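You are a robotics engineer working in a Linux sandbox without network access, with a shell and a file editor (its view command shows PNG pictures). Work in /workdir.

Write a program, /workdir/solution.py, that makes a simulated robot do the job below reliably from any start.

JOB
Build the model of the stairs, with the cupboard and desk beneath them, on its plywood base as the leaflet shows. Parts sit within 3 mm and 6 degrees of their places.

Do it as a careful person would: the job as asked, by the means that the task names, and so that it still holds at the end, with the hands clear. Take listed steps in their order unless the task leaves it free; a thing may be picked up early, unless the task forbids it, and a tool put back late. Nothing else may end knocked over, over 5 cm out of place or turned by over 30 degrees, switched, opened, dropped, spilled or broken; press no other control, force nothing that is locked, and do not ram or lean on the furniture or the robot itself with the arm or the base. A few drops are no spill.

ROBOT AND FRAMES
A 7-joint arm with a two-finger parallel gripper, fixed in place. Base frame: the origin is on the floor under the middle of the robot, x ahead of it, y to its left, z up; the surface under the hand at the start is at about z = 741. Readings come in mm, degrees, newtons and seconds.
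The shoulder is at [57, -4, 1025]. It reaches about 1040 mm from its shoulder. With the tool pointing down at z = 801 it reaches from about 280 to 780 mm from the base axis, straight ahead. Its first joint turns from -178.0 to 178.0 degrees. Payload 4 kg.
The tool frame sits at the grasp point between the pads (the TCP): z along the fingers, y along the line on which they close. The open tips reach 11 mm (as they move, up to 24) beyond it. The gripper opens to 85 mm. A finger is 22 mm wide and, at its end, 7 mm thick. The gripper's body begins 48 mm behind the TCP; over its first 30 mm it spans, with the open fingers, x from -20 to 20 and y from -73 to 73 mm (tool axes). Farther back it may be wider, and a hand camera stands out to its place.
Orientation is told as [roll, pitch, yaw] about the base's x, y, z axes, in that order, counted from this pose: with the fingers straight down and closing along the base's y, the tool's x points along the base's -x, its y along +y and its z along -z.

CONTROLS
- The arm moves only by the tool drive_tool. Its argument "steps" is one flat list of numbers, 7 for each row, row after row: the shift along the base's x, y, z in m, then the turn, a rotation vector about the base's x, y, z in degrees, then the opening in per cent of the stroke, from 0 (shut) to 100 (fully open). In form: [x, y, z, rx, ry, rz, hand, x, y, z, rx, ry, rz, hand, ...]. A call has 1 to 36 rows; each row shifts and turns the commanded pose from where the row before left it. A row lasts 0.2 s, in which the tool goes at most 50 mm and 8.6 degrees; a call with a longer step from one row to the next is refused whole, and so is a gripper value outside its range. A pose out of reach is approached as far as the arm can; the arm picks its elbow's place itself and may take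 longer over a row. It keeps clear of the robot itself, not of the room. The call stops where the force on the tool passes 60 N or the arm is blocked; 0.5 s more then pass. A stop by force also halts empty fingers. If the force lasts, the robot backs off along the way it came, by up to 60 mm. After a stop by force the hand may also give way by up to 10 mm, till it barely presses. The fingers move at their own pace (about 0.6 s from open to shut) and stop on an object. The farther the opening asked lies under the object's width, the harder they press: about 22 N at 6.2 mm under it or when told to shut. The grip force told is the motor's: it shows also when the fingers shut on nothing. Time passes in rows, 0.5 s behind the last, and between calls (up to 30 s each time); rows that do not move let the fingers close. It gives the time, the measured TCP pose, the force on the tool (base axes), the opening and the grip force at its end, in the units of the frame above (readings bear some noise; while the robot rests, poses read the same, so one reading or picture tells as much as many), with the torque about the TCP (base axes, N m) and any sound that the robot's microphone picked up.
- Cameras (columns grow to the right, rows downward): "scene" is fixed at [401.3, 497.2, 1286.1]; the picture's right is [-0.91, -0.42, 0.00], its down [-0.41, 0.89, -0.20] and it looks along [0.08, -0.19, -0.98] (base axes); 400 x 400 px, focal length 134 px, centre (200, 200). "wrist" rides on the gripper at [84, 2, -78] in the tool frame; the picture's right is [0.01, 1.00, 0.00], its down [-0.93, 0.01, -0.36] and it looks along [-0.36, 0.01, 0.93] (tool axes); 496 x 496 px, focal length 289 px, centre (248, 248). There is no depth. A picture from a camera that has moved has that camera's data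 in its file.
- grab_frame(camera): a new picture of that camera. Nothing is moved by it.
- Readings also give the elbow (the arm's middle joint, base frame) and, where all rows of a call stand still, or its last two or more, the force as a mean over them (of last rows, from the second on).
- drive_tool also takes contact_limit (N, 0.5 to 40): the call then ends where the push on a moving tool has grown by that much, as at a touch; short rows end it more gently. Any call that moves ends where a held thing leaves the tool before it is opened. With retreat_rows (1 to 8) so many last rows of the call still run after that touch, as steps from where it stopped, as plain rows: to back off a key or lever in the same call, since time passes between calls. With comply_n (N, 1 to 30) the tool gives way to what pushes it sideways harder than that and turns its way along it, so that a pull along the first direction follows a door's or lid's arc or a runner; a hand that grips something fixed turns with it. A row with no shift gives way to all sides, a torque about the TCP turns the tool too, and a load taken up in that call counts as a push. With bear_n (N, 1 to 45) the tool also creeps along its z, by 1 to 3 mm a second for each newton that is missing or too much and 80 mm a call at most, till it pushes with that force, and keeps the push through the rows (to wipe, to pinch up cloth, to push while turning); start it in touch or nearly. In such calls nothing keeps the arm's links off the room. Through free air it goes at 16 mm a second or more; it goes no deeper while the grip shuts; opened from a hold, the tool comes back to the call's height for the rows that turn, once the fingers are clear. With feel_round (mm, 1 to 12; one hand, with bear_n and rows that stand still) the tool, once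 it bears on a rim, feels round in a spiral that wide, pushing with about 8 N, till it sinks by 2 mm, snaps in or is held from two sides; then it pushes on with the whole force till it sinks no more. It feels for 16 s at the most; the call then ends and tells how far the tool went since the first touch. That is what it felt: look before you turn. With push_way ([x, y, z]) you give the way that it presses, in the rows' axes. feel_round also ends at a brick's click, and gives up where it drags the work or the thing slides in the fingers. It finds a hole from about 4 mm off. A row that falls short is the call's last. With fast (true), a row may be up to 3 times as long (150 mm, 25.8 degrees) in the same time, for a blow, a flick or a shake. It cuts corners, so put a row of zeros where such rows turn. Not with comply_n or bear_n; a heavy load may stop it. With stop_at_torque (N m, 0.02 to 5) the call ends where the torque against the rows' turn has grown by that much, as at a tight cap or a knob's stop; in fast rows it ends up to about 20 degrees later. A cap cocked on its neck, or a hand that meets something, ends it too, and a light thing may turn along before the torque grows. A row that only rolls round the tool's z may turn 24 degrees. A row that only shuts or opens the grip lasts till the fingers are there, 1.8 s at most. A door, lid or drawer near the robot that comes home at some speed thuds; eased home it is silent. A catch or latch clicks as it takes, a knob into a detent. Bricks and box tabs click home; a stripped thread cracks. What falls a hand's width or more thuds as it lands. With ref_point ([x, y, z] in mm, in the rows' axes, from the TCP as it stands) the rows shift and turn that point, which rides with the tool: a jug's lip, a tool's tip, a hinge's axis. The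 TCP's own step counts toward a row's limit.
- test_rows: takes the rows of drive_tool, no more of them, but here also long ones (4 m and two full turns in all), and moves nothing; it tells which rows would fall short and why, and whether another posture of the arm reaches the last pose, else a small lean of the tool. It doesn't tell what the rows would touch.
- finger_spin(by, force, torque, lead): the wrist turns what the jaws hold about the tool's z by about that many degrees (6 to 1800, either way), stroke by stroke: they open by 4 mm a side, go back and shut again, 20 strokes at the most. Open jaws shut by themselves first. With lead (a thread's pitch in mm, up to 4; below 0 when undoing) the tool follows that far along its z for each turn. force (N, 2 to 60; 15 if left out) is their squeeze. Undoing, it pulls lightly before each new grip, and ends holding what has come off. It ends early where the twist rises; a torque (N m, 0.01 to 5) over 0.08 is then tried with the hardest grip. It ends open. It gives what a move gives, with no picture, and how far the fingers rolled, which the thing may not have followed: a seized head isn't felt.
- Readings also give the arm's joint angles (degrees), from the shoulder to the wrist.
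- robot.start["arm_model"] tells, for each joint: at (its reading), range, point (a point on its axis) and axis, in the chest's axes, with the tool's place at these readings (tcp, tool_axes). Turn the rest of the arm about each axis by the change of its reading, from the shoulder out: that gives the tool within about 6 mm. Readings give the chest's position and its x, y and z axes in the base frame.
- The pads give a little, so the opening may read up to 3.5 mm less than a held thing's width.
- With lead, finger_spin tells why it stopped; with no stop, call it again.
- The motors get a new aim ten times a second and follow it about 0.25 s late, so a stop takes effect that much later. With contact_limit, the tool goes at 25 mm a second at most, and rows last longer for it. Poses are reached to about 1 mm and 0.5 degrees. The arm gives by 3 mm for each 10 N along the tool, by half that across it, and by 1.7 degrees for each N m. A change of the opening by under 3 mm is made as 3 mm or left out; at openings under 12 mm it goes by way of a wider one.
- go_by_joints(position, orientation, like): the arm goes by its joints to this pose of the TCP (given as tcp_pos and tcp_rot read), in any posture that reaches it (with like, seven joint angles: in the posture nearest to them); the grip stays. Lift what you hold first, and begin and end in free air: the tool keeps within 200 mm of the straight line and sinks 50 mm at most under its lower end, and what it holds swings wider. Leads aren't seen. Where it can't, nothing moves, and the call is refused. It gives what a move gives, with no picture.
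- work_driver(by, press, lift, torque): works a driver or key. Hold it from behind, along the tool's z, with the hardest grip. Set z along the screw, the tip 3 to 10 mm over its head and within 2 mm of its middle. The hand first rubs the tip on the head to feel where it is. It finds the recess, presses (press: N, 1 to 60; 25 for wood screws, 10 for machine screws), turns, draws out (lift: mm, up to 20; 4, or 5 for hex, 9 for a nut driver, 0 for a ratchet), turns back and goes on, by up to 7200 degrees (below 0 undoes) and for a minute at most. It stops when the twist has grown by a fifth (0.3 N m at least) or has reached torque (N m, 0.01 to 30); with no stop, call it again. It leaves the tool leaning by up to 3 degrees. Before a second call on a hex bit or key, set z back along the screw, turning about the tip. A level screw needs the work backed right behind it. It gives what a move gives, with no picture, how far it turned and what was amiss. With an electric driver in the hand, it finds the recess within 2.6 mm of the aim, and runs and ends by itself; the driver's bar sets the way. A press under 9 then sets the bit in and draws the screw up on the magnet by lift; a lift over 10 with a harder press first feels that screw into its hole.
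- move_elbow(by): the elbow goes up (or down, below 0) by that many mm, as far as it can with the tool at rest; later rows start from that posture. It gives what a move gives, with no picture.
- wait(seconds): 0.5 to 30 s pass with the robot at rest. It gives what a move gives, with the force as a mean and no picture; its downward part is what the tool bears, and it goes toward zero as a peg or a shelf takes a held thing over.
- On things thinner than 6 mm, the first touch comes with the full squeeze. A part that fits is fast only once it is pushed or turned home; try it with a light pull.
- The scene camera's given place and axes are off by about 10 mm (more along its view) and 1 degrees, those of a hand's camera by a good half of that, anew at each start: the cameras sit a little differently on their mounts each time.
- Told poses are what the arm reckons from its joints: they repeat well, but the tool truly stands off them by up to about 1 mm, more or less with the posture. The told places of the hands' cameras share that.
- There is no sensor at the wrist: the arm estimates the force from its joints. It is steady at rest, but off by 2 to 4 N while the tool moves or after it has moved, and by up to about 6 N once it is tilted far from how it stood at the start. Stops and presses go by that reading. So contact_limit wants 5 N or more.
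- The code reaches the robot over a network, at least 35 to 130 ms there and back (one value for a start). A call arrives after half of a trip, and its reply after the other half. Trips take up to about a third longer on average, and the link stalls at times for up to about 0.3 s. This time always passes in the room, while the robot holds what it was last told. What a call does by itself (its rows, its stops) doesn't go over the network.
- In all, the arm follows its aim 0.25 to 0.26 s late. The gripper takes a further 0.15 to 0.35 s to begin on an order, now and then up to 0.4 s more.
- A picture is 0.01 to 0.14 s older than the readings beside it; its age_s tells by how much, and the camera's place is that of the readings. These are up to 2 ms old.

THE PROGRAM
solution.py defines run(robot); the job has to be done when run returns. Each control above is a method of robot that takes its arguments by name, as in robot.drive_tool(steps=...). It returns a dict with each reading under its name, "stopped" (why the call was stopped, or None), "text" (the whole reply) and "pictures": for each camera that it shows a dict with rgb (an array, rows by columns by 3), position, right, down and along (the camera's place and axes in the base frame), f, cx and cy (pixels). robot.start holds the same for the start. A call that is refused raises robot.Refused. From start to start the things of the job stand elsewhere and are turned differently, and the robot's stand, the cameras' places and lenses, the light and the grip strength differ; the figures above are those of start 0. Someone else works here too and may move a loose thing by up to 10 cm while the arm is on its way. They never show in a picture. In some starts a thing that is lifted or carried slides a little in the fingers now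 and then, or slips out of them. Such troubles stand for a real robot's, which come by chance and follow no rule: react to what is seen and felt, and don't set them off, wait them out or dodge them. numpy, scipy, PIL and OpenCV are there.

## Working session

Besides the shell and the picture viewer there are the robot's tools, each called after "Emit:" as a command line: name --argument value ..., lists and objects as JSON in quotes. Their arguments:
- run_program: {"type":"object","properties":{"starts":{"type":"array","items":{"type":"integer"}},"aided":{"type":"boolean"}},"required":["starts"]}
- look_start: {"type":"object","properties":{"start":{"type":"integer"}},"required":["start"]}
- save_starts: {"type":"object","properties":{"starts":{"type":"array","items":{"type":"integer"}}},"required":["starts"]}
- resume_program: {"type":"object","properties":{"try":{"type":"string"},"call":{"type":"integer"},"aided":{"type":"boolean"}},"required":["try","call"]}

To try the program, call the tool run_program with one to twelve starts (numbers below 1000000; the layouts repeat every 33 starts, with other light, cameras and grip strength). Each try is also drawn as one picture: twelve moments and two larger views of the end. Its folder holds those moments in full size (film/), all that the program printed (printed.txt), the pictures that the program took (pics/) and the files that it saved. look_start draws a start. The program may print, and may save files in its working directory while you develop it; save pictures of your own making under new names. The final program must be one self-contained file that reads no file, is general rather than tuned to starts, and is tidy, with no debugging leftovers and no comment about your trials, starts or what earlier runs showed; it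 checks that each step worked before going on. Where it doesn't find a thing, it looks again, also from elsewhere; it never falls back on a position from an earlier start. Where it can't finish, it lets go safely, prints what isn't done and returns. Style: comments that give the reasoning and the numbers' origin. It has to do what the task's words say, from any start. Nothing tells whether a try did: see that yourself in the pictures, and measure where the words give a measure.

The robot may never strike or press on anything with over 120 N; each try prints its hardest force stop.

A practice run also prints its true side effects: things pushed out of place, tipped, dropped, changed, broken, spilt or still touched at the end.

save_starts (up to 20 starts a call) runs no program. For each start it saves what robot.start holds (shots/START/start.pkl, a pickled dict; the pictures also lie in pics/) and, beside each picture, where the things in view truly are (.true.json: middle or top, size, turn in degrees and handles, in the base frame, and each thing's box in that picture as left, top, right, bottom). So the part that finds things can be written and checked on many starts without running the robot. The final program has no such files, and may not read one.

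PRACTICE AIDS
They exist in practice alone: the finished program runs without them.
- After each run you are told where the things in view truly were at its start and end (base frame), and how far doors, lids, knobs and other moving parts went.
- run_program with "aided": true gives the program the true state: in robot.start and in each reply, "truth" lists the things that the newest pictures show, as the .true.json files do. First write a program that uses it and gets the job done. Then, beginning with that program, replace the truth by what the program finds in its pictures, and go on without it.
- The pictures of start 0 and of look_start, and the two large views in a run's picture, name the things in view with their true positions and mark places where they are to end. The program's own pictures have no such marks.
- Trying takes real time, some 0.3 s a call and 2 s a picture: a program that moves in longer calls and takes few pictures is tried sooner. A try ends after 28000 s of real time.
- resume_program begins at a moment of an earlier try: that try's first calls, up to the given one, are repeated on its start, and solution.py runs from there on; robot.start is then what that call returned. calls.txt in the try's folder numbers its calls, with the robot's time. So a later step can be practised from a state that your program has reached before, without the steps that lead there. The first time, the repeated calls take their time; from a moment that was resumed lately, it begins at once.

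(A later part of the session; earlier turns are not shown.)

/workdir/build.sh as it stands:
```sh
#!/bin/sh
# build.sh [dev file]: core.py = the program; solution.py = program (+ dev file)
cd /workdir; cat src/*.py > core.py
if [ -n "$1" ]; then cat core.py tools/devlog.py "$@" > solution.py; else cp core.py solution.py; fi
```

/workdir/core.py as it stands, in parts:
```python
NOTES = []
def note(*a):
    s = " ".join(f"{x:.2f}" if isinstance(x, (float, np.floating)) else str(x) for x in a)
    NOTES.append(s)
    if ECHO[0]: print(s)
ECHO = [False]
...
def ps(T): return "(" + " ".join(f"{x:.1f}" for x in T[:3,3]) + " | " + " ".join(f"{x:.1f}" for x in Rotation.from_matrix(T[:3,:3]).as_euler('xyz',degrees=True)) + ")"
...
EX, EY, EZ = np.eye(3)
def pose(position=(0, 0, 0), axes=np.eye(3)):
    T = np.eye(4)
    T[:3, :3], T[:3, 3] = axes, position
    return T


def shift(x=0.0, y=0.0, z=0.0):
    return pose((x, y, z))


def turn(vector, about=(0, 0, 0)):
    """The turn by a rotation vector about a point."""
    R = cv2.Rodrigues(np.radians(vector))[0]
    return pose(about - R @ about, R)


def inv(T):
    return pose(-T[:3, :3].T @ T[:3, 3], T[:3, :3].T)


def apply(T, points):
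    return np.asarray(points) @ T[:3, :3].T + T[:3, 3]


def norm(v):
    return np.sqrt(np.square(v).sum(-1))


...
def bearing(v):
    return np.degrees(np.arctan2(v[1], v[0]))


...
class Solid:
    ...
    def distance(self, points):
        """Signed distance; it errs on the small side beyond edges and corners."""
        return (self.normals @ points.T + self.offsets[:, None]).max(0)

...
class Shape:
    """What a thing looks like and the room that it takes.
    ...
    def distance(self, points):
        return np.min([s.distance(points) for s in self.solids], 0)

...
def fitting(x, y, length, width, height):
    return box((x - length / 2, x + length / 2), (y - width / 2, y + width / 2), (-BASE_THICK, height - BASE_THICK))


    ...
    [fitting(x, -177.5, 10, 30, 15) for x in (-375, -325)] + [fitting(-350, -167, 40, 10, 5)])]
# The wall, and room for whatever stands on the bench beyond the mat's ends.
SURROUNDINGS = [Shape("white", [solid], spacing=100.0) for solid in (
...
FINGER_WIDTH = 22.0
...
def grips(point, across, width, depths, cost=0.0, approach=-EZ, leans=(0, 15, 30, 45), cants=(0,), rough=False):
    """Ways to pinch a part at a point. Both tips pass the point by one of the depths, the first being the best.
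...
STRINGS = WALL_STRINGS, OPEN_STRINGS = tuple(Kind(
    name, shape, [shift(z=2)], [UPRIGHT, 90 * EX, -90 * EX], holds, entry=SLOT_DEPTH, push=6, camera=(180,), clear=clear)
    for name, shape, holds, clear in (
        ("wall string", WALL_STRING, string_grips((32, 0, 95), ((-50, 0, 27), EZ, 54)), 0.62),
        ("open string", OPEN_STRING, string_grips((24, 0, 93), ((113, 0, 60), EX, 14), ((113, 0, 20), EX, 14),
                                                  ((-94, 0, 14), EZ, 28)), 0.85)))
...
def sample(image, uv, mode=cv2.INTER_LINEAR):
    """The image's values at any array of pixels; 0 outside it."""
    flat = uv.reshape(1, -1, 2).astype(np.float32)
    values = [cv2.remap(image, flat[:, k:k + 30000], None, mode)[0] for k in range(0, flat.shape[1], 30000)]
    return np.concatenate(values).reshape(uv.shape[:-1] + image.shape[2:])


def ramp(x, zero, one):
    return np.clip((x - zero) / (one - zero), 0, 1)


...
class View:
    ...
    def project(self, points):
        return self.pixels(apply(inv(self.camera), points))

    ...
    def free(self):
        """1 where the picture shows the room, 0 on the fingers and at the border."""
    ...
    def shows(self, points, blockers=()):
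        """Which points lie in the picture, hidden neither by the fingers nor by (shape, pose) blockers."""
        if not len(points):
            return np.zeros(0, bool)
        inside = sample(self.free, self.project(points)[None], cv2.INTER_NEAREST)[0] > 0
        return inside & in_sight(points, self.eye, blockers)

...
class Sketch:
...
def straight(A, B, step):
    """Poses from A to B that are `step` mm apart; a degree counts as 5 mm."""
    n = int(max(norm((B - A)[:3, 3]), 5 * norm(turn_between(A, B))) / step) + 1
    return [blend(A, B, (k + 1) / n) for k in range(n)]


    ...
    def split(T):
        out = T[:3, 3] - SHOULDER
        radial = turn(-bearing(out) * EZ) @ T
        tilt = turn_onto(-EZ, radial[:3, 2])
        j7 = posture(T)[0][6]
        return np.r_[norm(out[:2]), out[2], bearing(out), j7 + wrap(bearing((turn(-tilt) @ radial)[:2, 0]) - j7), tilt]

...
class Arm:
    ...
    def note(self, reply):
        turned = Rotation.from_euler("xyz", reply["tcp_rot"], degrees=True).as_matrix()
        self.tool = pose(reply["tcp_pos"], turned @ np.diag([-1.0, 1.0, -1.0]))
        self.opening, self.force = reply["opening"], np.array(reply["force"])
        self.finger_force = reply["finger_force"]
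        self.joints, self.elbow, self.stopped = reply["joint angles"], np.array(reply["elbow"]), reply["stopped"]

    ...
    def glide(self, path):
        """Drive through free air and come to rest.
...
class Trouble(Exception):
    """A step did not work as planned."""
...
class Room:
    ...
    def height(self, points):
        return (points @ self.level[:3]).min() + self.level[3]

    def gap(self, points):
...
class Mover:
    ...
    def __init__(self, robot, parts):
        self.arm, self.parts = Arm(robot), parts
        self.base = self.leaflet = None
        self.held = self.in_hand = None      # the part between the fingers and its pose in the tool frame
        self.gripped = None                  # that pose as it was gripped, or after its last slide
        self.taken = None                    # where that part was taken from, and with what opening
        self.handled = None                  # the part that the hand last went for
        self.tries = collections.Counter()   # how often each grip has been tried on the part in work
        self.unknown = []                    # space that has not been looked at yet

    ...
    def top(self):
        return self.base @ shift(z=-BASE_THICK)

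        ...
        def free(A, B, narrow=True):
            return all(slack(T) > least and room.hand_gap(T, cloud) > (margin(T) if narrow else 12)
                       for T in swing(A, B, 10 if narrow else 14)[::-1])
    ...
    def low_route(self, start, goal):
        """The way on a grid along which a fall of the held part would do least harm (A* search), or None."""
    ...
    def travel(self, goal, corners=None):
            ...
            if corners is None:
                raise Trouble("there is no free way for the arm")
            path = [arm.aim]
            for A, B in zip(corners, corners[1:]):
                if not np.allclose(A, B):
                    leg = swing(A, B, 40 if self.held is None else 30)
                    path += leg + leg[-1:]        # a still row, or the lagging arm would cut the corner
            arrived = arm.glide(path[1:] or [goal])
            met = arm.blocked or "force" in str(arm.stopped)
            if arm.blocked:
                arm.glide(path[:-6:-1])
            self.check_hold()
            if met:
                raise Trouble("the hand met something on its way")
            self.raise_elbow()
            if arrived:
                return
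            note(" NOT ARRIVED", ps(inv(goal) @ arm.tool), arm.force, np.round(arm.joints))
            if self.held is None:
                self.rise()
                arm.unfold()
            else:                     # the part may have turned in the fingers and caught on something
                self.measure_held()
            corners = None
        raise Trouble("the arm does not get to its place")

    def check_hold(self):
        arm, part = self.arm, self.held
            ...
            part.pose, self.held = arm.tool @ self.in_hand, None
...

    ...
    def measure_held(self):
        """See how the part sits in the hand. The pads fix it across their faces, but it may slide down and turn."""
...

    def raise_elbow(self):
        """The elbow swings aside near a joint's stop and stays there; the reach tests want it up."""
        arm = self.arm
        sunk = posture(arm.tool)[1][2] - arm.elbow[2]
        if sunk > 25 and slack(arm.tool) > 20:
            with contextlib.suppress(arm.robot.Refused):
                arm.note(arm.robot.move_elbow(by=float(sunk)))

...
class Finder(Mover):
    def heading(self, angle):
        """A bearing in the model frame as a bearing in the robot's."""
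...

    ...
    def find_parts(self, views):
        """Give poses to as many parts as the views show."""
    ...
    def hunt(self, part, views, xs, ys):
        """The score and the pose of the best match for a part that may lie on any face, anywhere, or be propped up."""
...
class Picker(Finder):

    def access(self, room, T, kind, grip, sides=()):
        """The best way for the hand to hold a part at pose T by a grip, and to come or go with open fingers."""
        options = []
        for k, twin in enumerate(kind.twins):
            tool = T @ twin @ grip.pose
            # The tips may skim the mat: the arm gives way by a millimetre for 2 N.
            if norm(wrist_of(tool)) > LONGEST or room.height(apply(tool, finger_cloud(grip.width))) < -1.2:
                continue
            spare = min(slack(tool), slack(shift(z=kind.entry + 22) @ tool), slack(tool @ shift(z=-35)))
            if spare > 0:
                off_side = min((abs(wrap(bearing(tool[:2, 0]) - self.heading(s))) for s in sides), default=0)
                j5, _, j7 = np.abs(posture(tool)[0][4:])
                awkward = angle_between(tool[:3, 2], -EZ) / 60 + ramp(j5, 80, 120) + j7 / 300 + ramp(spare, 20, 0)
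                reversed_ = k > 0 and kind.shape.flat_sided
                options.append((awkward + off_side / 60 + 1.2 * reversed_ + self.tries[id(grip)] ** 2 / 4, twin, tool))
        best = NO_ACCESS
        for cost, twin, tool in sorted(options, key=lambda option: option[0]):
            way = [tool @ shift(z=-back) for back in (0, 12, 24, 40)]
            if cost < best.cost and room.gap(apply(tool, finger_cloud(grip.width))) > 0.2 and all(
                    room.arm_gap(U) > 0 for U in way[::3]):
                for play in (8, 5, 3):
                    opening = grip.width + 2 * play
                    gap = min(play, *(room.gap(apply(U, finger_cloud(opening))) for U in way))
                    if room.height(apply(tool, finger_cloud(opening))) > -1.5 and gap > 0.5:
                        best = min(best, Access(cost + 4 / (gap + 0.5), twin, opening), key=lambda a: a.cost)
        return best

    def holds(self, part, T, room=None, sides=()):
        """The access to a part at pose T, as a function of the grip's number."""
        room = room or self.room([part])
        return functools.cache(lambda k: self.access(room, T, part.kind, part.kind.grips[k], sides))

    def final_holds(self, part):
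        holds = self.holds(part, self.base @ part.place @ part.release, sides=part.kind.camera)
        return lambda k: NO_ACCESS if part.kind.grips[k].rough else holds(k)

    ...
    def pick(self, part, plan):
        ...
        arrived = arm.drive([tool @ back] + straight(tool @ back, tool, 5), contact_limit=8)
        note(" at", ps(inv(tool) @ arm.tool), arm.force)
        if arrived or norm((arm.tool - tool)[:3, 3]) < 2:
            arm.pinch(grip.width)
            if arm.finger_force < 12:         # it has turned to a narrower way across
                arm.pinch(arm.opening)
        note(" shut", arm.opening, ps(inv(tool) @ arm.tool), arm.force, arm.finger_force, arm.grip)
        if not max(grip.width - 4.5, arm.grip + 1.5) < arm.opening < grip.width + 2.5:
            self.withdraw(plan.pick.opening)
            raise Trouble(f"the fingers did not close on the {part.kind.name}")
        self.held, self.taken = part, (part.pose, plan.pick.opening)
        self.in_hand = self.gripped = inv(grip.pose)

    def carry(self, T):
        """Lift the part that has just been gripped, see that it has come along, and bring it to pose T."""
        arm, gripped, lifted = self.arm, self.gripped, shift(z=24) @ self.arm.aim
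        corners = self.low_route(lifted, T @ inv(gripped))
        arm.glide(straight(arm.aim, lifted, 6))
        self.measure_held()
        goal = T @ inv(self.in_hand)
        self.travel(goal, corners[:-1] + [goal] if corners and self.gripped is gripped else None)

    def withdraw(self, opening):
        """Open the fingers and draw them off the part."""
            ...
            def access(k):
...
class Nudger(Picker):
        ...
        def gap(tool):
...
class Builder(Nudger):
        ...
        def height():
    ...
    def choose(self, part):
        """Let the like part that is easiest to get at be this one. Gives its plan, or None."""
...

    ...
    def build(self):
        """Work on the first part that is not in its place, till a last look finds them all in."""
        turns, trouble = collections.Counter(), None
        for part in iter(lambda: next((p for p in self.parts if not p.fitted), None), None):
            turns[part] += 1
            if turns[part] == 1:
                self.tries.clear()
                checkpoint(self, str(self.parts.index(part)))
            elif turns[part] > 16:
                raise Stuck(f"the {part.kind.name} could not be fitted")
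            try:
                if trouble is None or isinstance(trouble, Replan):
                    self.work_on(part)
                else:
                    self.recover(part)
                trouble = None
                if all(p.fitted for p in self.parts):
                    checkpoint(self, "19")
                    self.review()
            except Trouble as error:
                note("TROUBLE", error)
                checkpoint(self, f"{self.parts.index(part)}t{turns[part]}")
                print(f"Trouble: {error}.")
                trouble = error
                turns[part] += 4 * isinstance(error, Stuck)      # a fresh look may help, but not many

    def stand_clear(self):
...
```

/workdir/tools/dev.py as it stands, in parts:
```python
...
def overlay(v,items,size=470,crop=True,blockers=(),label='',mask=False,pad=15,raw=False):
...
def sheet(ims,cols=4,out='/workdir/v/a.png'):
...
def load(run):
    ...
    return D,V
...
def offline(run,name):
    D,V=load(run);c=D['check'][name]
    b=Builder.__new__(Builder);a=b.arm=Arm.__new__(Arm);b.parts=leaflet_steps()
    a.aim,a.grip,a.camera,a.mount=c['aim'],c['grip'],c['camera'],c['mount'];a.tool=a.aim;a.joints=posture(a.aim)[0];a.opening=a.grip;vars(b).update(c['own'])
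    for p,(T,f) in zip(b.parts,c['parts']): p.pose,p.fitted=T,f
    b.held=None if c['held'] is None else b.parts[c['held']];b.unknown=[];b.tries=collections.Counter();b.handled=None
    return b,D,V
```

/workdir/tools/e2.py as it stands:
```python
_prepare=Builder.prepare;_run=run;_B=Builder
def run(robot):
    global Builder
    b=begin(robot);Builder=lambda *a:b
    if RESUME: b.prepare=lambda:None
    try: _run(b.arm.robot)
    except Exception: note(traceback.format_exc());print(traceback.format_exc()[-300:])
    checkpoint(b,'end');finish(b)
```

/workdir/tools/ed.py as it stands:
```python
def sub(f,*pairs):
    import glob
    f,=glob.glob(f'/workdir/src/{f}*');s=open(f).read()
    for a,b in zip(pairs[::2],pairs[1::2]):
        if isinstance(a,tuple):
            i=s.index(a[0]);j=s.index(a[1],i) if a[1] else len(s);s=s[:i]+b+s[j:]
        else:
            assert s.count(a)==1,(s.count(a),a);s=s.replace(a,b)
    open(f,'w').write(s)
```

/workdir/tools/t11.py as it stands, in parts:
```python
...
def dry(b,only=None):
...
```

View /workdir/v/a.png

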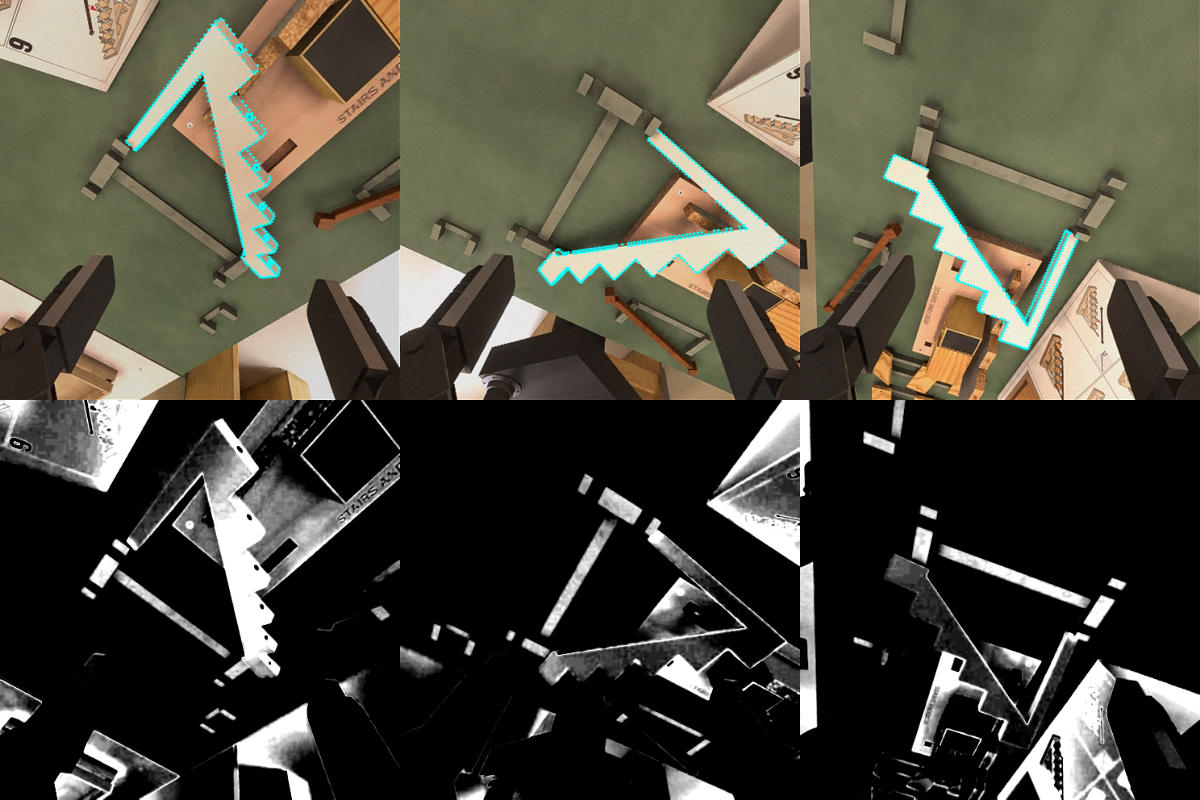

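```bash
cd /workdir/tools; python3 - <<'E'
from ed import sub
sub('20','''    [fitting(-243, y, 87, 18, 18) for y in (-120, 93.5)] + [fitting(-242, -13, 15, 196, 6)],
''','''    [fitting(x, y, length, 18, 18) for x, length in ((-281.5, 9), (-242.5, 41), (-203.5, 9)) for y in (-120, 93.5)]
    + [fitting(-242.5, -13, 15, 196, 6)],
''','''(FINGER_WIDTH, [(y + 7, tip - 12), (y + 14, tip - 38), (y + 7, tip - 38)]),''',
'''(16, [(y + 7, tip - 6), (y + 11.5, tip - 6), (y + 13.3, tip - 11), (y + 14, tip - 38), (y + 7, tip - 38)]),''')
sub('30','ramp(warm, 0.42, 0.28)','ramp(warm, 0.5, 0.28)')
E
cd ..; ./build.sh tools/e2.py; cd tools; cat > t43.py <<'E'
from dev import *
ims=[]
R=Shape("white",[fitting(x, y, length, 18, 18) for x, length in ((-281.5, 9), (-242.5, 41), (-203.5, 9)) for y in (-120,)],spacing=2.)
R2=Shape("white",[fitting(x, y, length, 18, 18) for x, length in ((-281.5, 9), (-242.5, 41), (-203.5, 9)) for y in (93.5,)],spacing=2.)
D,V=load('032_start77')
for i,r in ((55,R),(57,R),(58,R2),(59,R2)): ims.append(overlay(V[i],[(r,D['base'])],390,label=f'{i}'))
sheet(ims,4)
E
python3 t43.py;  python3 t11.py 032_start74 032_start77 032_start75
```

```text
032_start74 0:1.5 1:1.2 2:2.8 3:5.5 4:2.4 5:1.9 6:2.2 7:5.3(6s) 8:2.9 9:4.9 10:5.3 11:5.6 12:1.0 13:1.0 14:1.0 15:1.1 16:1.2 17:1.0 18:R3.7(13s)
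032_start77 0:1.4 1:1.1 2:1.5 3:2.3 4:1.7 5:1.7 6:3.4 7:5.2(6s) 8:3.5 9:4.3 10:4.7 11:push(3,0)9 3.2(46s) 12:1.0 13:1.0 14:1.0 15:1.0 16:1.1 17:1.0 18:R3.7(16s)
032_start75 0:4.0 1:1.2 2:2.6 3:5.6 4:1.3 5:1.4 6:1.9 7:5.2(7s) 8:3.2 9:3.7 10:4.8 11:5.1 12:1.0 13:1.0 14:1.0 15:1.0 16:1.1 17:1.0 18:R4.3(16s)
```

View /workdir/v/a.png

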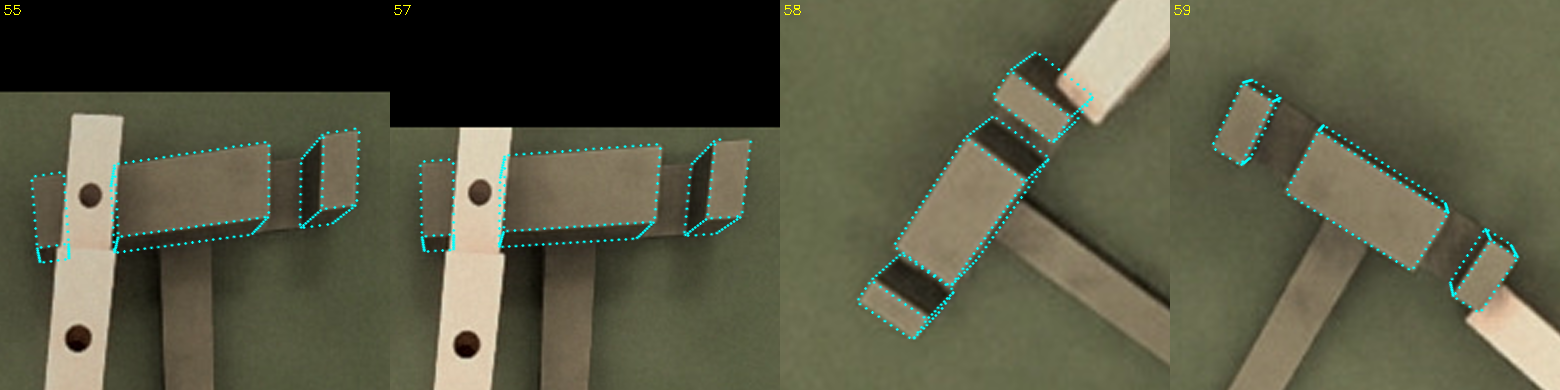

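```bash
cd /workdir; grep -h -B1 "NOT ARR" runs/02[1-9]*/notes.txt runs/032*/notes.txt | grep -v "^--" | sed 's/; the commanded pose is now the measured one//' | cut -c1-150 | head -70
```

```text
 way [-28   2 102] [-28   2 177] [342  30 176] [343  32  77]
 NOT ARRIVED (-6.4 18.1 15.3 | -0.9 -1.2 0.8) [-0.1 -0.4  0.6] [ 8. 63.  4. 39.  0. 82. 35.]
pick handrail 7.52 0.00 0.95 6.57 26 16 (0.0 -17.9 0.0 | 90.0 33.0 180.0)
 NOT ARRIVED (-18.1 -110.1 113.8 | 1.7 -12.8 -13.5) [0.7 0.9 1.1] [75. 56. -8. 69.  0. 82. -4.]
 way [   1 -168   23] [  96 -196   43] [ 195 -142   66] [ 195 -142   86] [ 278 -138  109] [297 -90 110] [301 -10  29]
 NOT ARRIVED (-3.1 0.3 0.9 | -0.4 -1.2 -0.3) [ 3.6 -3.4  5.2] [ -23.  105.  -88.  124.  -31.  -60. -147.]
  [1193] move_elbow OOR row 1 [11, 86, -88, 46, 88, 61, 175]
 NOT ARRIVED (-54.6 -13.7 156.7 | 5.8 -14.8 18.8) [ 1.7 -1.4  2. ] [ 12.  86. -89.  47.  88.  62. 175.]
 hunt [275, 276, 277] 0.78 (406.5 192.3 -0.7 | 0.0 0.8 -93.8)
 NOT ARRIVED (-1.7 -1.2 -1.7 | -0.0 -0.1 -0.0) [1.4 0.3 1. ] [  35.   66.   21.   29.  -27.   73. -150.]
  [97] drive_tool stops so far: 1 / stopped in row 14: the arm was blocked (arm near the robot's body) [96, 33, -2, 103, 20, 36, -58]
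 NOT ARRIVED (6.5 2.7 -16.5 | 1.0 -1.5 -9.2) [ 2.7 -1.2  1.2] [ 96.  33.  -3. 104.  20.  37. -59.]
  [397] drive_tool stops so far: 1 [61, 34, 27, 99, -24, 52, -76]
 NOT ARRIVED (1.7 0.7 1.7 | 0.1 -0.0 -0.0) [ 0.8 -0.1  1.7] [ 61.  34.  27.  99. -24.  52. -76.]
  [172] drive_tool stops so far: 1 / stopped in row 10: the arm was blocked [47, 32, -14, 92, 4, 44, 123]
 NOT ARRIVED (219.8 -5.8 2.0 | -5.4 -6.9 -62.8) [-5.7  3.7 -0.6] [ 47.  32. -14.  93.   4.  44. 124.]
  [173] drive_tool stops so far: 2 / stopped in row 6: the arm was blocked [46, 22, -13, 111, 1, 24, 115]
 NOT ARRIVED (207.6 -41.5 -10.9 | -16.6 -10.7 -51.3) [-7.4  8.7 -1.7] [ 46.  22. -13. 111.   2.  24. 115.]
 way [  12 -176   24] [ 107 -201   44] [ 154 -133   65] [ 251 -157   88] [ 284 -139  109] [300 -90 110] [301 -10  29]
 NOT ARRIVED (0.1 -1.9 2.2 | 0.0 -0.2 -0.2) [-3.9 -3.5  0.7] [ -42.  108.  -88.  123.  -39.  -52. -133.]
 way [   1 -167   24] [  96 -196   44] [ 195 -142   67] [ 195 -142   87] [ 278 -139  109] [297 -90 110] [301 -10  29]
 NOT ARRIVED (-0.2 -3.2 1.6 | -0.1 0.0 0.0) [ 2.1 -1.7  1.7] [ -23.  104.  -88.  124.  -32.  -58. -147.]
 way [302 -31  22] [302 -31 102] [301 -10 109] [301 -10  29]
 NOT ARRIVED (3.1 -0.4 -0.2 | -0.2 -0.0 0.0) [ 0.9 -1.8  3.4] [  13.   54.  -15.  125. -155.   50.  -78.]
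 way [   0 -167   25] [  96 -195   45] [ 196 -143   67] [ 196 -143   87] [ 278 -140  109] [296 -91 110] [301 -10  29]
 NOT ARRIVED (0.4 -2.7 1.8 | 0.0 0.1 -0.2) [-0.2 -0.9 -0.1] [ -22.  103.  -87.  123.  -32.  -58. -148.]
  [133] drive_tool stopped in row 13: the held thing left the tool [49, 29, 2, 85, 4, 59, 2]
 NOT ARRIVED (-29.0 -5.8 5.5 | -9.6 5.6 -84.9) [-1.7 -1.3  0.9] [50. 29.  2. 86.  5. 60.  2.]
  [172] drive_tool stopped in row 12: the arm was blocked [50, 27, -12, 100, 6, 39, 121]
 NOT ARRIVED (213.6 -39.6 -12.0 | -6.2 -8.8 -63.8) [-0.3  8.1 -8.3] [ 50.  27. -12. 101.   6.  40. 122.]
 way [-200  -93  125] [-205  -21   94]
 NOT ARRIVED (0.2 -6.9 -4.1 | 0.4 2.7 3.7) [ 0.3 -2.4  3.5] [ 49.  52. -15.  57.   7.  79. 142.]
 way [-199  -22   94] [-204  -20   89]
 NOT ARRIVED (-1.0 -0.6 -2.7 | -0.2 -0.1 -0.2) [ 2.1 -3.2  5. ] [ 49.  51. -15.  60.   8.  75. 144.]
 way [-204  -19   92] [-205  -21   90]
 NOT ARRIVED (-1.8 -0.1 -2.0 | -0.2 -0.0 -0.3) [ 3.5 -2.4  7.5] [ 49.  51. -15.  60.   9.  75. 144.]
```

```bash
cd /workdir; cat src/85_nudge.py
```

```text
# ----------------------------------------------------------------------------
# Nudging a part that lies where no grip fits, with the fingers nearly shut.
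# ----------------------------------------------------------------------------

# motions take the part, step by step, to `after`. A pusher has to be `aside` of its middle; None if none can do it.
Slide = collections.namedtuple("Slide", "cost name way aside motions before after")
# The tool's path begins in free air over its second pose.
Stroke = collections.namedtuple("Stroke", "opening path presses")
NARROW = 13.0         # the least opening that the fingers go to directly


class Nudger(Picker):

    def slides(self, room, part):
        """Ways for a part to slide, roll or turn along which it meets nothing.

        A push through the middle goes straight. One at a distance y from it also turns the part, by y / r**2
        a millimetre, where r is the part's mean radius (the usual model of sliding with friction).
        """
        shape, T = part.shape, part.pose
        points, centre, spin = apply(T, shape.cloud), apply(T, shape.balance), np.degrees((0.55 * shape.radius) ** -2)
        level = turn(turn_onto(part.kind.up(T), EZ), centre) @ T
        level = shift(z=-room.height(apply(level, shape.corners))) @ level
        others = Room([thing for thing in room.obstacles if thing[0] not in RACKS + [BASE]], self.top)
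        least, sunk = min(others.gap(points) - 0.5, 5), min(room.gap(points), 0) - 0.5
        stride, axis = 10 if shape.flat_sided else 5, min(level[:3, :3].T, key=lambda axis: abs(axis[2]))
        for side, share in itertools.product(range(0, 360, 45), (0, -0.6, 0.6, None)):
            middle = pose(centre) @ turn((bearing(axis) + side) * EZ)
            if share is None and side < 90:
                aside, step = None, turn((10 if side else -10) * EZ)
            elif share is not None and side % 90 == 0:
                aside = share * apply(inv(middle), points)[:, 1].max()
                step = shift(x=stride) @ turn(-stride * aside * spin * EZ)
            elif share == 0 and shape.flat_sided:
                aside, step = None, shift(x=stride)
            else:
                continue
            step, motions, after = middle @ step @ inv(middle), [np.eye(4)], T
            for n in range(1, 6 if share else 19):
                motions, before = motions + [step @ motions[-1]], after
                after = self.settled(shape, motions[-1] @ level)
                if apply(after - before, shape.balance)[2] > 2 or others.gap(apply(after, shape.cloud)) < least:
                    after = step @ before       # it cannot lie down there, but may still be propped up
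                    if room.gap(apply(after, shape.cloud)) < sunk:
                        break
                if self.off_mat(after) > self.off_mat(before) + 1:
                    break
                if n in (2, 3, 4, 6, 9, 13, 18):
                    # Where a part is turned or ends propped up, the outcome is less sure.
                    doubt = (share != 0) + angle_between(part.kind.up(after), EZ) / 10
                    name = round(bearing(middle[:2, 0]) / 45) % 8, share
                    yield Slide(n / 5 + doubt, name, middle, aside, motions, before, after)

    def fingertips(self, way, opening):
        """The tool's poses, with the fingertips at the origin of `way`, in which the hand may nudge; upright first."""
        outward = np.cross(unit((way[:3, 3] - SHOULDER) * (1, 1, 0)), EZ)
        tilts = [outward * a for a in (0, 10, 20, 30, 40)]
        tilts += [way[:3, :3] @ v * a for a in (15, 30, 45) for v in circle(0, 0, 0, 1, 8)]
        return [pose(way[:3, 3]) @ turn(tilt) @ hand_axes(bearing(way[:2, 0]) + quarter) @ shift(z=-tip_reach(opening))
                for tilt in tilts for quarter in (180, 0, 90, 270)]

    def pushes(self, room, part, slide):
        """The strokes that would bring a slide about by pushing on the part's side."""
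        fingers, ahead = finger_cloud(NARROW), slide.way[:3, 0]
        if slide.aside is None or part.kind.up(part.pose) @ ahead < -0.15:       # it would ride up
            return
        local = apply(inv(slide.way) @ part.pose, part.shape.cloud)
        near = local[abs(local[:, 1] - slide.aside) < FINGER_WIDTH / 2]
        edge = near[near[:, 0] < near[:, 0].min() + 4].min(0)
        start = slide.way @ shift(edge[0], slide.aside + np.sign(slide.aside) * FINGER_WIDTH / 2, edge[2])
        foot, way_in = room.height(start[None, :3, 3]), np.vstack([fingers - back * EZ for back in (0, 15, 35)])

        def gap(tool):
            return part.shape.distance(apply(inv(part.pose) @ tool, way_in)).min()
        for tool, height in itertools.product(self.fingertips(start, NARROW), (max(foot - 3, 0), foot + 1.5)):
            tool = shift(z=height - room.height(apply(tool, fingers))) @ tool
            while slack(tool) > 0 and gap(tool) < 2.5:
                tool = pose(-1.5 * ahead) @ tool
            if gap(shift(z=-3) @ tool) > gap(tool) - 1.3:       # fingers that overhang a part would tip it over
                path = [pose((M @ start - start)[:3, 3] + 3.5 * ahead) @ tool for M in slide.motions]
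                yield Stroke(NARROW, [tool @ shift(z=-35), tool] + path, False)

    def drags(self, room, part, slide):
        """The strokes that would bring a slide about by pressing on a low, level part: the pads grip better than the mat.

        To turn it, both fingers have to press, and far apart.
        """
        shape, ahead, top = part.shape, slide.way[:3, 0], apply(part.pose, part.shape.corners)[:, 2].max()
        if slide.aside or top > self.top[2, 3] + 36 or angle_between(part.kind.up(part.pose), EZ) > 9:
            return
        turns = slide.motions[1][0, 0] < 0.999
        rolls = not shape.flat_sided and not turns and abs(part.pose[:3, 2] @ ahead) < 0.5
        for opening in (66, 36) if turns else (NARROW,):
            fingers = finger_cloud(opening)
            for tool, offset in itertools.product(self.fingertips(slide.way, opening), (-8, -3, 2, 5, 8) if rolls else (0, 6, 12)):
                tips = apply(tool, fingers)
                tips = tips[tips[:, 2] < tips[:, 2].min() + 0.6]
                if slack(tool) < -15 or rolls and (np.ptp(tips @ ahead) < 20 or abs(tool[:3, 0] @ ahead) < 0.9):
                    continue
                tool = pose((slide.way[:3, 3] - tips.mean(0) + offset * ahead) * (1, 1, 0) + (top - tips[:, 2].min()) * EZ) @ tool
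                for _ in range(8):
                    gaps = shape.distance(apply(inv(part.pose) @ tool, fingers))
                    tool = shift(z=-np.clip(gaps.min(), 0, 2 * shape.flat_sided)) @ tool
                if not turns or np.ptp(fingers[gaps < gaps.min() + 0.8, 1]) > opening:
                    # A post that rolls goes half as far as the fingers.
                    yield Stroke(opening, [shift(z=25) @ tool] + [(M @ M if rolls else M) @ tool for M in slide.motions], True)

    def plan_nudge(self, part, surely):
        """The best slide and its stroke, or None. Unless it has to help surely, it need only give more room or reach."""
        room, clearance, best = self.room([part]), self.clearances(self.blockers([part])), (np.inf, None)
        grip_cost = functools.partial(self.grip_cost, part, onward=self.any_prospect(part), room=room)

        def outlook(slide):
            if surely:        # best if it is enough even when it falls a step short
                cost = grip_cost(slide.after)
                return cost if np.isinf(cost) else np.clip(grip_cost(slide.before), cost, cost + 3)
            strain = abs(norm((slide.after[:3, 3] - SHOULDER)[:2]) - 550) / 20
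            free = clearance(apply(inv(self.top) @ slide.after, part.shape.corners)[None, :, :2])
            return 2 + strain + 20 * ramp(free, 60, 0).mean()

        def is_free(stroke):
            return all(slack(T) > 0 for T in stroke.path) and all(
                room.gap(apply(T, finger_cloud(stroke.opening))) > 0.5 and room.arm_gap(T) > 1 for T in stroke.path)
        for slide in sorted(self.slides(room, part), key=lambda slide: slide.cost):
            for presses, strokes in ((True, self.drags), (False, self.pushes)):
                # A part that is pressed on follows more truly than one that is pushed.
                cost = slide.cost + 1.5 * (not presses) + self.tries[slide.name, presses] ** 2 * (1 if surely else 4)
                stroke = cost + 2 < best[0] and next(filter(is_free, strokes(room, part, slide)), None)
                if stroke:
                    best = min(best, (cost + outlook(slide), (slide, stroke)), key=lambda option: option[0])
        return best[1]

    def nudge(self, part, surely=True):
        """Push or drag a part to where it can be gripped. False if there is no way to."""
        arm, plan = self.arm, self.plan_nudge(part, surely)
        if plan is None:
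            return False
        (slide, (opening, (above, start, *path), presses)), self.handled = plan, part
        note("slide", surely, f"DRAG{opening:.0f}" if presses else "push", slide.name, len(slide.motions) - 1, ps(inv(self.top) @ part.pose), ps(inv(self.top) @ slide.after), ps(inv(self.top) @ start))
        self.tries[slide.name, presses] += 1
        arm.set_grip(opening)
        self.travel(above)
        self.remeasure(part, [arm.view()])
        arm.drive(straight(above, shift(z=-6 * presses) @ start, 2 if presses else 5), contact_limit=5 if presses else 8)
        short = (arm.tool - start)[2, 3]
        if short < 2.5:
            press = shift(z=presses * (short - 2.5))       # some 6 N
            arm.drive([press @ T for T in [start] * presses + path], contact_limit=15)
        note(" slid", short, arm.force, ps(inv(path[-1]) @ arm.tool), arm.stopped)
        clear = pose((0, 0, 5) if presses else -4 * slide.way[:3, 0]) @ arm.aim
        arm.glide([arm.aim, clear, clear, pose((above - start)[:3, 3]) @ clear])
        part.pose = slide.after
        self.find_again(part)
        return True
```

```bash
cd /workdir; grep -l "stopped in row 10: the arm was blocked" runs/02*/notes.txt; for r in $(ls -d runs/0*_start11 runs/0*_start44); do echo $r; sed -n "/== checkpoint 5 /,/== checkpoint 6 /p" $r/notes.txt | grep "held\|NOT\|TROU\|way" | cut -c1-140 | head -8; done; grep -h "found open string\|found wall string" runs/02[1-9]*/notes.txt runs/032*/notes.txt | awk '{print $2, $5,$6,$7,$11}' | sort -k1,1 -k5,5n | awk '{k=$1 int($5); if(k!=p) print; p=k}' | tr '\n' ';'
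```

```text
runs/028_start44/notes.txt
runs/015_start11
 held 51 0.82 143 (0.1 0.1 0.7 | 0.1 -3.5 -0.1) 12.10 TRUE [-0.3 -0.2  1. ] foot 1.6 tilt 5
 held 52 0.83 146 (-0.3 0.0 4.1 | -0.1 -2.2 0.1) 12.10 TRUE [-1.1 -0.3  1.8] foot 1.1 tilt 2
 held 53 0.83 147 (-0.0 -0.0 0.0 | 0.0 0.0 0.0) 12.10 TRUE [-0.5 -0.4  1. ] foot 1.1 tilt 0
runs/028_start44
 held 53 0.84 137 (2.0 0.1 4.1 | -0.1 -7.2 -0.3) 12.00 TRUE [ 0.4 -0.4  0.7] foot -0.4 tilt 7
 way [-204  -22   81] [-204  -22  101] [-126 -139  102] [ -56 -143  104] [ -19 -143  104] [  0 -40 104] [  0 -40  95]
 NOT ARRIVED (219.8 -5.8 2.0 | -5.4 -6.9 -62.8) [-5.7  3.7 -0.6] [ 47.  32. -14.  93.   4.  44. 124.]
 way [-207  -61  117] [-138 -161   99] [  1 -75 121] [  0 -40  95]
 NOT ARRIVED (207.6 -41.5 -10.9 | -16.6 -10.7 -51.3) [-7.4  8.7 -1.7] [ 46.  22. -13. 111.   2.  24. 115.]
 way [-200  -88  129] [-120 -142  130] [ -20 -117  112] [  0 -40  95]
  [174] drive_tool stops so far: 2 / stopped in row 5: the held thing left the tool; the commanded pose is now the measured one [38, 16, -12
TROUBLE the open string slipped out of the fingers
open (-280.7 -16.6 3.0 -95.8);open (-278.5 -37.8 -0.7 -93.3);open (-269.8 -19.9 2.7 -90.0);open (-269.9 -20.1 2.7 -89.9);open (-255.0 -37.3 -0.5 -86.1);open (-261.4 -37.4 -0.4 -84.2);open (-283.2 -36.0 -0.5 -83.8);open (-275.9 -36.1 -0.4 -82.8);open (-202.6 -0.9 0.6 83.8);open (-214.8 -20.3 2.8 89.9);open (-214.6 -20.3 2.7 90.0);open (-205.8 -0.7 -0.3 99.8);wall (-215.2 -19.6 2.8 -90.1);wall (-197.5 -28.0 1.1 -81.3);wall (-278.7 -37.0 -0.5 79.4);wall (-269.3 -20.1 2.5 89.9);wall (-214.8 -19.7 2.7 90.0);
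```

```bash
cd /workdir/tools; python3 - <<'E'
from ed import sub
sub('20','''# The wall, and room for''','''STRING_SLOTS = [(x, y, -12) for x in (-270, -215) for y in (-120, 93.5)]
# The wall, and room for''')
sub('60',
'''        self.unknown = []  ''','''        self.misses = 0                      # how often the fingers have failed to close on it
        self.unknown = []  ''',
('''            met = arm.blocked or "force"''','''            self.raise_elbow()'''),
'''            stopped = str(arm.stopped)
            if arm.blocked or "force" in stopped or "blocked" in stopped and "robot" not in stopped:
                passed = np.argmin([len(straight(T, arm.aim, 1)) for T in path])
                arm.glide(path[passed::-1])       # the way back is known to be free, and unhooks what has caught
                self.check_hold()
                if self.held is None or "force" in stopped:
                    raise Trouble("the hand met something on its way")
            self.check_hold()
''',
'''                self.measure_held()
            corners = None''','''                goal = goal @ self.in_hand
                self.lift_clear()
                goal = goal @ inv(self.in_hand)
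            corners = None''',
'''    def raise_elbow(self):''','''    def lift_clear(self):
        """A part that has slid or turned in the fingers may still be in its rack. Lift it till it is seen to be free."""
        arm, room = self.arm, self.room()
        for _ in range(4):
            self.measure_held()
            points = apply(arm.tool @ self.in_hand, self.held.shape.cloud)
            if min(room.gap(points), room.height(points)) > min(4, room.gap(points + 30 * EZ) - 1):
                break
            note(" HIGHER", room.gap(points), room.height(points))
            arm.glide(straight(arm.aim, shift(z=12) @ arm.aim, 6))

    def raise_elbow(self):''')
sub('80',
'''    def access(self, room, T, kind, grip, sides=()):''','''    def access(self, room, T, kind, grip, sides, least):''',
'''> -1.5 and gap > 0.5:''','''> -1.5 and gap > least:''',
'''        """The access to a part at pose T, as a function of the grip's number."""
        room = room or self.room([part])
        return functools.cache(lambda k: self.access(room, T, part.kind, part.kind.grips[k], sides))
''','''        """The access to a part at pose T, as a function of the grip's number.

        `sides` are given for its place in the model. Elsewhere, fingers that keep missing it have to get more room.
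        """
        room, least = room or self.room([part]), 0.5 + (0 if sides else 4 * ramp(self.misses, 1, 3))
        return functools.cache(lambda k: self.access(room, T, part.kind, part.kind.grips[k], sides, least))
''',
'''            self.withdraw(plan.pick.opening)
            raise Trouble(f"the fingers did''','''            self.misses += 1
            self.withdraw(plan.pick.opening)
            raise Trouble(f"the fingers did''',
('''    def carry(self, T):''','''        goal = T @ inv(self.in_hand)'''),
'''    def way_out(self):
        """The corners of the way by which a part that has just been gripped is lifted out of its rack.

        A string may stand jammed askew in one slot. Its other end is raised first, and swung into line with the slot.
        """
        start, part = self.arm.aim, self.held
        skew = (bearing(part.pose[:2, 0]) - self.heading(0)) % 180 - 90
        for slot in apply(self.base, STRING_SLOTS):
            local = apply(inv(part.pose), slot[None])
            if part.kind in STRINGS and part.pose[2, 2] > 0.95 and abs(skew) > 3 and part.shape.distance(local)[0] < 0:
                raised = shift(z=3) @ turn(np.copysign(7, local[0, 0]) * part.pose[:3, 1], slot) @ start
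                return [start, raised] + [turn(-skew * EZ, slot) @ T for T in (raised, shift(z=26) @ start)]
        return [start, shift(z=24) @ start]

    def carry(self, T):
        """Lift the part that has just been gripped, see that it has come along, and bring it to pose T."""
        arm, gripped, way = self.arm, self.gripped, self.way_out()
        corners = self.low_route(way[-1], T @ inv(gripped))
        arm.glide([U for A, B in zip(way, way[1:]) for U in straight(A, B, 6)])
        self.lift_clear()
        as_planned = corners and self.gripped is gripped and norm((arm.aim - way[-1])[:3, 3]) < 3
''',
'''if corners and self.gripped is gripped else None)''','''if as_planned else None)''')
sub('90','''                self.tries.clear()
''','''                self.tries, self.misses = collections.Counter(), 0
''','turns[part] > 16','turns[part] > 24',
'''                turns[part] += 4 * isinstance(error, Stuck)      # a fresh look may help, but not many
''','''                if isinstance(error, Stuck):      # a fresh look or a tighter grip may help, but not many
                    turns[part], self.misses = turns[part] + 5, 0
''')
E
sed -i 's/b.handled=None$/b.handled=None;b.misses=0/' dev.py; cd ..; ./build.sh tools/e2.py; cd tools; cat > t47.py <<'E'
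from dev import *
import t11
b,D,V=offline('032_start77','5t2');p=b.parts[5];views=V[58:61];p.pose=None
s,T=b.hunt(p,views,(-420,20),(-240,200));p.pose=T
print(t11.dry(b,5))
b,D,V=offline('032_start74','3t3');print(t11.dry(b,3))
b,D,V=offline('032_start74','3t9');print(t11.dry(b,3))
b,D,V=offline('032_start77','5');p=b.parts[5];plan=b.choose(p);b.held=p;b.arm.aim=p.pose@plan.grip.pose
for T in b.way_out(): U=inv(b.top)@T@inv(plan.grip.pose);print(ps(U),apply(U,np.array([(-120,0,0),(120,0,0.)])).ravel())
E
python3 t47.py | cut -c1-170
```

```text
 stage 0.56
 stage 0.56
 stage 0.56
 hunt [58, 59, 60] 0.56 (-210.0 -26.6 12.9 | 62.1 3.9 83.0)
5:5.5
3:8.4
3:12.9
(-204.4 -21.5 2.9 | -0.0 0.0 83.9) [-217.28 -140.78    3.01 -191.6    97.84    2.85]
(-204.5 -21.8 18.0 | -0.0 -7.0 83.9) [-217.22 -140.26    3.48 -191.75   96.6    32.57]
(-215.0 -21.3 18.0 | -0.0 -7.0 90.0) [-215.04 -140.38    3.48 -215.05   97.85   32.57]
(-215.0 -20.9 28.9 | -0.0 0.0 90.0) [-215.04 -140.9    29.01 -215.04   99.1    28.85]
```

```bash
cd /workdir/tools; cat > t48.py <<'E'
from dev import *
import glob
def tones(self):
    r, g, b = np.log(cv2.GaussianBlur(self.rgb.astype(np.float32), (0, 0), 0.8) + 4).transpose(2, 0, 1)
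    tone = np.stack([r - g, b - g, g], -1)
    pixels = cv2.blur(tone, (5, 5))[::3, ::3][(self.free[::3, ::3] > 0) & (g[::3, ::3] > np.log(35))]
    green = pixels[:, 0] + 0.3 * pixels[:, 1]
    mat = np.median(pixels[green <= np.percentile(green, 8)], 0)
    for _ in range(3):
        off = norm(pixels[:, :2] - mat[:2]);mat = np.median(pixels[off <= max(0.05, off.min())], 0)
    return (tone-mat).astype(np.float32),mat
b,D,V=offline('032_start77','5t2')
T=b.top@pose((-210.0,-26.4,13.2),Rotation.from_euler('xyz',(62.2,3.8,83.1),degrees=True).as_matrix())
P=apply(T,np.array([(-100,6,14),(-20,6,62),(60,6,112),(100,6,140),(113,6,80),(113,6,20.)]))
for v in V[58:61]:
    t,m=tones(v);print(m,sample(t,v.project(P)).T.round(2).tolist(),sample(v.rgb,v.project(P))[[0,3]].tolist())
    Q=apply(b.top,np.array([(x,y,0) for x in range(-450,-300,10) for y in range(-100,200,10)]));s=sample(t,v.project(Q))[v.shows(Q)];print('  mat',np.percentile(s,[1,50,99],axis=0).T.round(2).tolist())
E
python3 t48.py | sed 's/\([0-9]\.[0-9][0-9]\)[0-9]*/\1/g'; cat hb.py | head -50
```

```text
[-0.03 -0.31  4.66] [[0.10, 0.20, 0.15, 0.07, 0.05, 0.07], [0.17, 0.14, 0.14, 0.17, 0.20, 0.18], [0.66, 0.55, 0.60, 0.67, 0.69, 0.69]] [[214, 200, 172], [213, 202, 175]]
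  mat [[-0.05, -0.01, 0.02], [-0.04, -0.01, 0.02], [-0.07, 0.01, 0.1]]
[-0.03 -0.3   4.7 ] [[0.09, 0.05, 0.07, 0.02, 0.05, 0.10], [0.15, 0.18, 0.17, 0.20, 0.18, 0.15], [0.69, 0.72, 0.70, 0.74, 0.72, 0.68]] [[234, 219, 190], [230, 229, 209]]
  mat [[-0.04, -0.01, 0.02], [-0.02, -0.0, 0.03], [-0.11, 0.0, 0.1]]
[-0.04 -0.31  4.77] [[0.07, 0.05, 0.05, 0.05, 0.05, 0.07], [0.18, 0.20, 0.20, 0.21, 0.20, 0.18], [0.68, 0.70, 0.69, 0.72, 0.69, 0.68]] [[240, 231, 204], [240, 237, 216]]
  mat [[-0.02, -0.0, 0.03], [-0.02, 0.0, 0.02], [-0.11, 0.01, 0.06]]
# hb.py [case numbers] : offline hunt benchmark against the truth
from dev import *
import core
ECHO[0]=bool(os.environ.get('V'))
CASES='''017_start10:4t1:71 017_start16:4t1:59 017_start19:10t1:150 017_start19:10t1:170 017_start10:1t1:45 017_start17:3t1:53 017_start17:3t4:66 017_start2:16t1:145 015_start0:18t2:145 015_start13:18t2:142
015_start0:3t2:41 015_start10:3t1:40 015_start11:18t2:165 015_start13:0t1:20 015_start14:3t1:39 015_start14:7t1:72 015_start14:7t3:85 015_start15:14t1:113 015_start15:14t3:127 015_start15:15t1:169 015_start2:7t1:68 015_start2:7t3:78
017_start10:0t1:22 017_start10:5t1:91 017_start16:2t1:34 017_start17:0t1:22 017_start17:4t1:90 017_start17:6t1:117 017_start17:9t1:167 017_start17:11t1:205 017_start18:4t1:95 017_start18:5t1:104 017_start19:0t1:22 017_start19:9t1:131 017_start19:14t1:217 017_start19:14t3:227 017_start2:7t1:71 017_start2:12t1:114'''.split()
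def case(a,n=3):
    run,k,i=a.split(':');b,D,V=offline(run,k);p=b.parts[int(k.split('t')[0].split('r')[0])];views=V[int(i):int(i)+n]
    tr={tuple(t['centre']):t for v in views for t in v.truth if t['name'].split()[-1]==p.kind.name.split()[-1] and (p.kind.name in t['name'])}
    like=[q for q in b.parts if q.kind is p.kind and q.pose is not None];c=views[0].camera;s=apply(inv(b.top),c[:3,3]+(b.top[2,3]-c[2,3])/c[2,2]*c[:3,2])
    far=lambda t:min([norm(apply(q.pose,q.shape.centre)-t['centre']) for q in like if q is not p],default=99)
    t=max(tr.values(),key=far,default=None)
    if t is None or far(t)<7: t=dict(centre=np.full(3,np.nan),foot_top_z=[np.nan]*2,tilt=None)
    last=p.pose;p.pose=None;p.fitted=False
    return b,p,views,s,t
if __name__=='__main__':
    ims=[]
    for n in [int(a) for a in sys.argv[1:]] or range(len(CASES)):
        b,p,views,s,t=case(CASES[n]);t0=time.time()
        sc,T=b.hunt(p,views,(s[0]-220,s[0]+220),(s[1]-220,s[1]+220));dt=time.time()-t0
        out=f"{n} {CASES[n]} {p.kind.name} {sc:.2f} {dt:.0f}s tilt {t.get('tilt')}"
        if T is not None:
            z=apply(T,p.shape.corners)[:,2];out+=f" off {norm(apply(T,p.shape.centre)-t['centre']):.1f} z {z.min()-t['foot_top_z'][0]:.0f},{z.max()-t['foot_top_z'][1]:.0f}"
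            ims+=[overlay(v,[(p.shape,T)],260,label=f'{n}',blockers=b.blockers(),pad=30) for v in best_views(views,p.shape,T,b.blockers())[-2:]]
            if os.environ.get('F'): p.pose=T;q=Part(p.kind,(0,0,0));q.place=p.place;f,U=b.hunt(q,views,(s[0]-220,s[0]+220),(s[1]-220,s[1]+220));out+=' false %.2f'%f;ims[-2:]=[overlay(v,[(p.shape,U)],260,label=f'{n} false',blockers=b.blockers(),pad=30) for v in views]
        print(out,*[l[7:] for l in NOTES if l.startswith(" stage")],flush=True);NOTES.clear()
    sheet(ims,6,os.environ.get("O","/workdir/v/a.png"))
```

```bash
cd /workdir/tools; python3 - <<'E'
from ed import sub
sub('30','ramp(warm, 0.5, 0.28) * ramp(red, 0.05, 0.13)','ramp(warm, 0.42, 0.28) * ramp(np.maximum(red, 0.6 * blue), 0.05, 0.13)')
E
cd ..; ./build.sh tools/e2.py; cd tools; python3 t47.py | head -3; cat > t49.py <<'E'
from dev import *
import resource
ECHO[0]=False
for run in sys.argv[1:]:
    b,D,V=offline(run,'0');was=[p.pose for p in b.parts]
    n=sum(v.log['call']<=D['check']['0']['call'] for v in V)
    for p in b.parts: p.pose=None
    NOTES.clear();t=time.time();b.find_parts(V[n-12:n])
    f=[l for l in NOTES if l.startswith('found')];g=lambda l:float(l.split('(')[0].split()[-1])
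    print(run,len(f),'min',min(map(g,f)),'white',[g(l) for l in f if 'balu' in l or 'open' in l],'next',[l.split('(')[0][8:] for l in NOTES if 'next' in l and g(l)>.4],'moved',max(min(norm((p.pose-w)[:3,3]) for w in was) for p in b.parts if p.pose is not None).round(1),int(time.time()-t),'s',resource.getrusage(0).ru_maxrss//1024,'MB',flush=True)
E
(python3 t49.py 032_start35 032_start66 032_start70 032_start72 032_start74 & python3 t49.py 032_start75 032_start76 032_start77 032_start78 032_start79; wait) | cut -c1-220
```

```text
 stage 0.85
 hunt [58, 59, 60] 0.85 (-210.0 -26.6 12.9 | 62.1 3.8 83.1)
5:5.5
032_start35 19 min 0.6 white [0.8, 0.72, 0.69, 0.69, 0.68] next ['tread 0.45 '] moved 0.1 48 s 440 MB
032_start75 19 min 0.47 white [0.8, 0.78, 0.77, 0.74, 0.71] next ['tread 0.44 '] moved 0.1 48 s 442 MB
032_start76 19 min 0.63 white [0.87, 0.71, 0.68, 0.67, 0.65] next [] moved 0.3 48 s 534 MB
032_start66 19 min 0.58 white [0.81, 0.74, 0.73, 0.71, 0.68] next ['desk well 0.41 ', 'tread 0.47 '] moved 0.1 50 s 528 MB
032_start70 19 min 0.63 white [0.86, 0.77, 0.75, 0.74, 0.73] next ['desk well 0.44 ', 'tread 0.45 '] moved 0.1 49 s 538 MB
032_start77 19 min 0.63 white [0.86, 0.77, 0.75, 0.71, 0.71] next ['desk well 0.50 ', 'tread 0.49 '] moved 0.0 51 s 534 MB
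032_start72 19 min 0.55 white [0.79, 0.71, 0.71, 0.7, 0.7] next ['wall string 0.43 ', 'tread 0.43 '] moved 0.2 52 s 559 MB
032_start78 19 min 0.63 white [0.9, 0.81, 0.8, 0.79, 0.77] next ['desk well 0.46 ', 'tread 0.49 '] moved 0.1 53 s 550 MB
032_start79 19 min 0.58 white [0.76, 0.72, 0.72, 0.72, 0.72] next ['tread 0.50 '] moved 0.2 50 s 550 MB
032_start74 19 min 0.66 white [0.87, 0.81, 0.79, 0.76, 0.75] next ['desk well 0.45 ', 'tread 0.45 '] moved 0.1 51 s 559 MB
```

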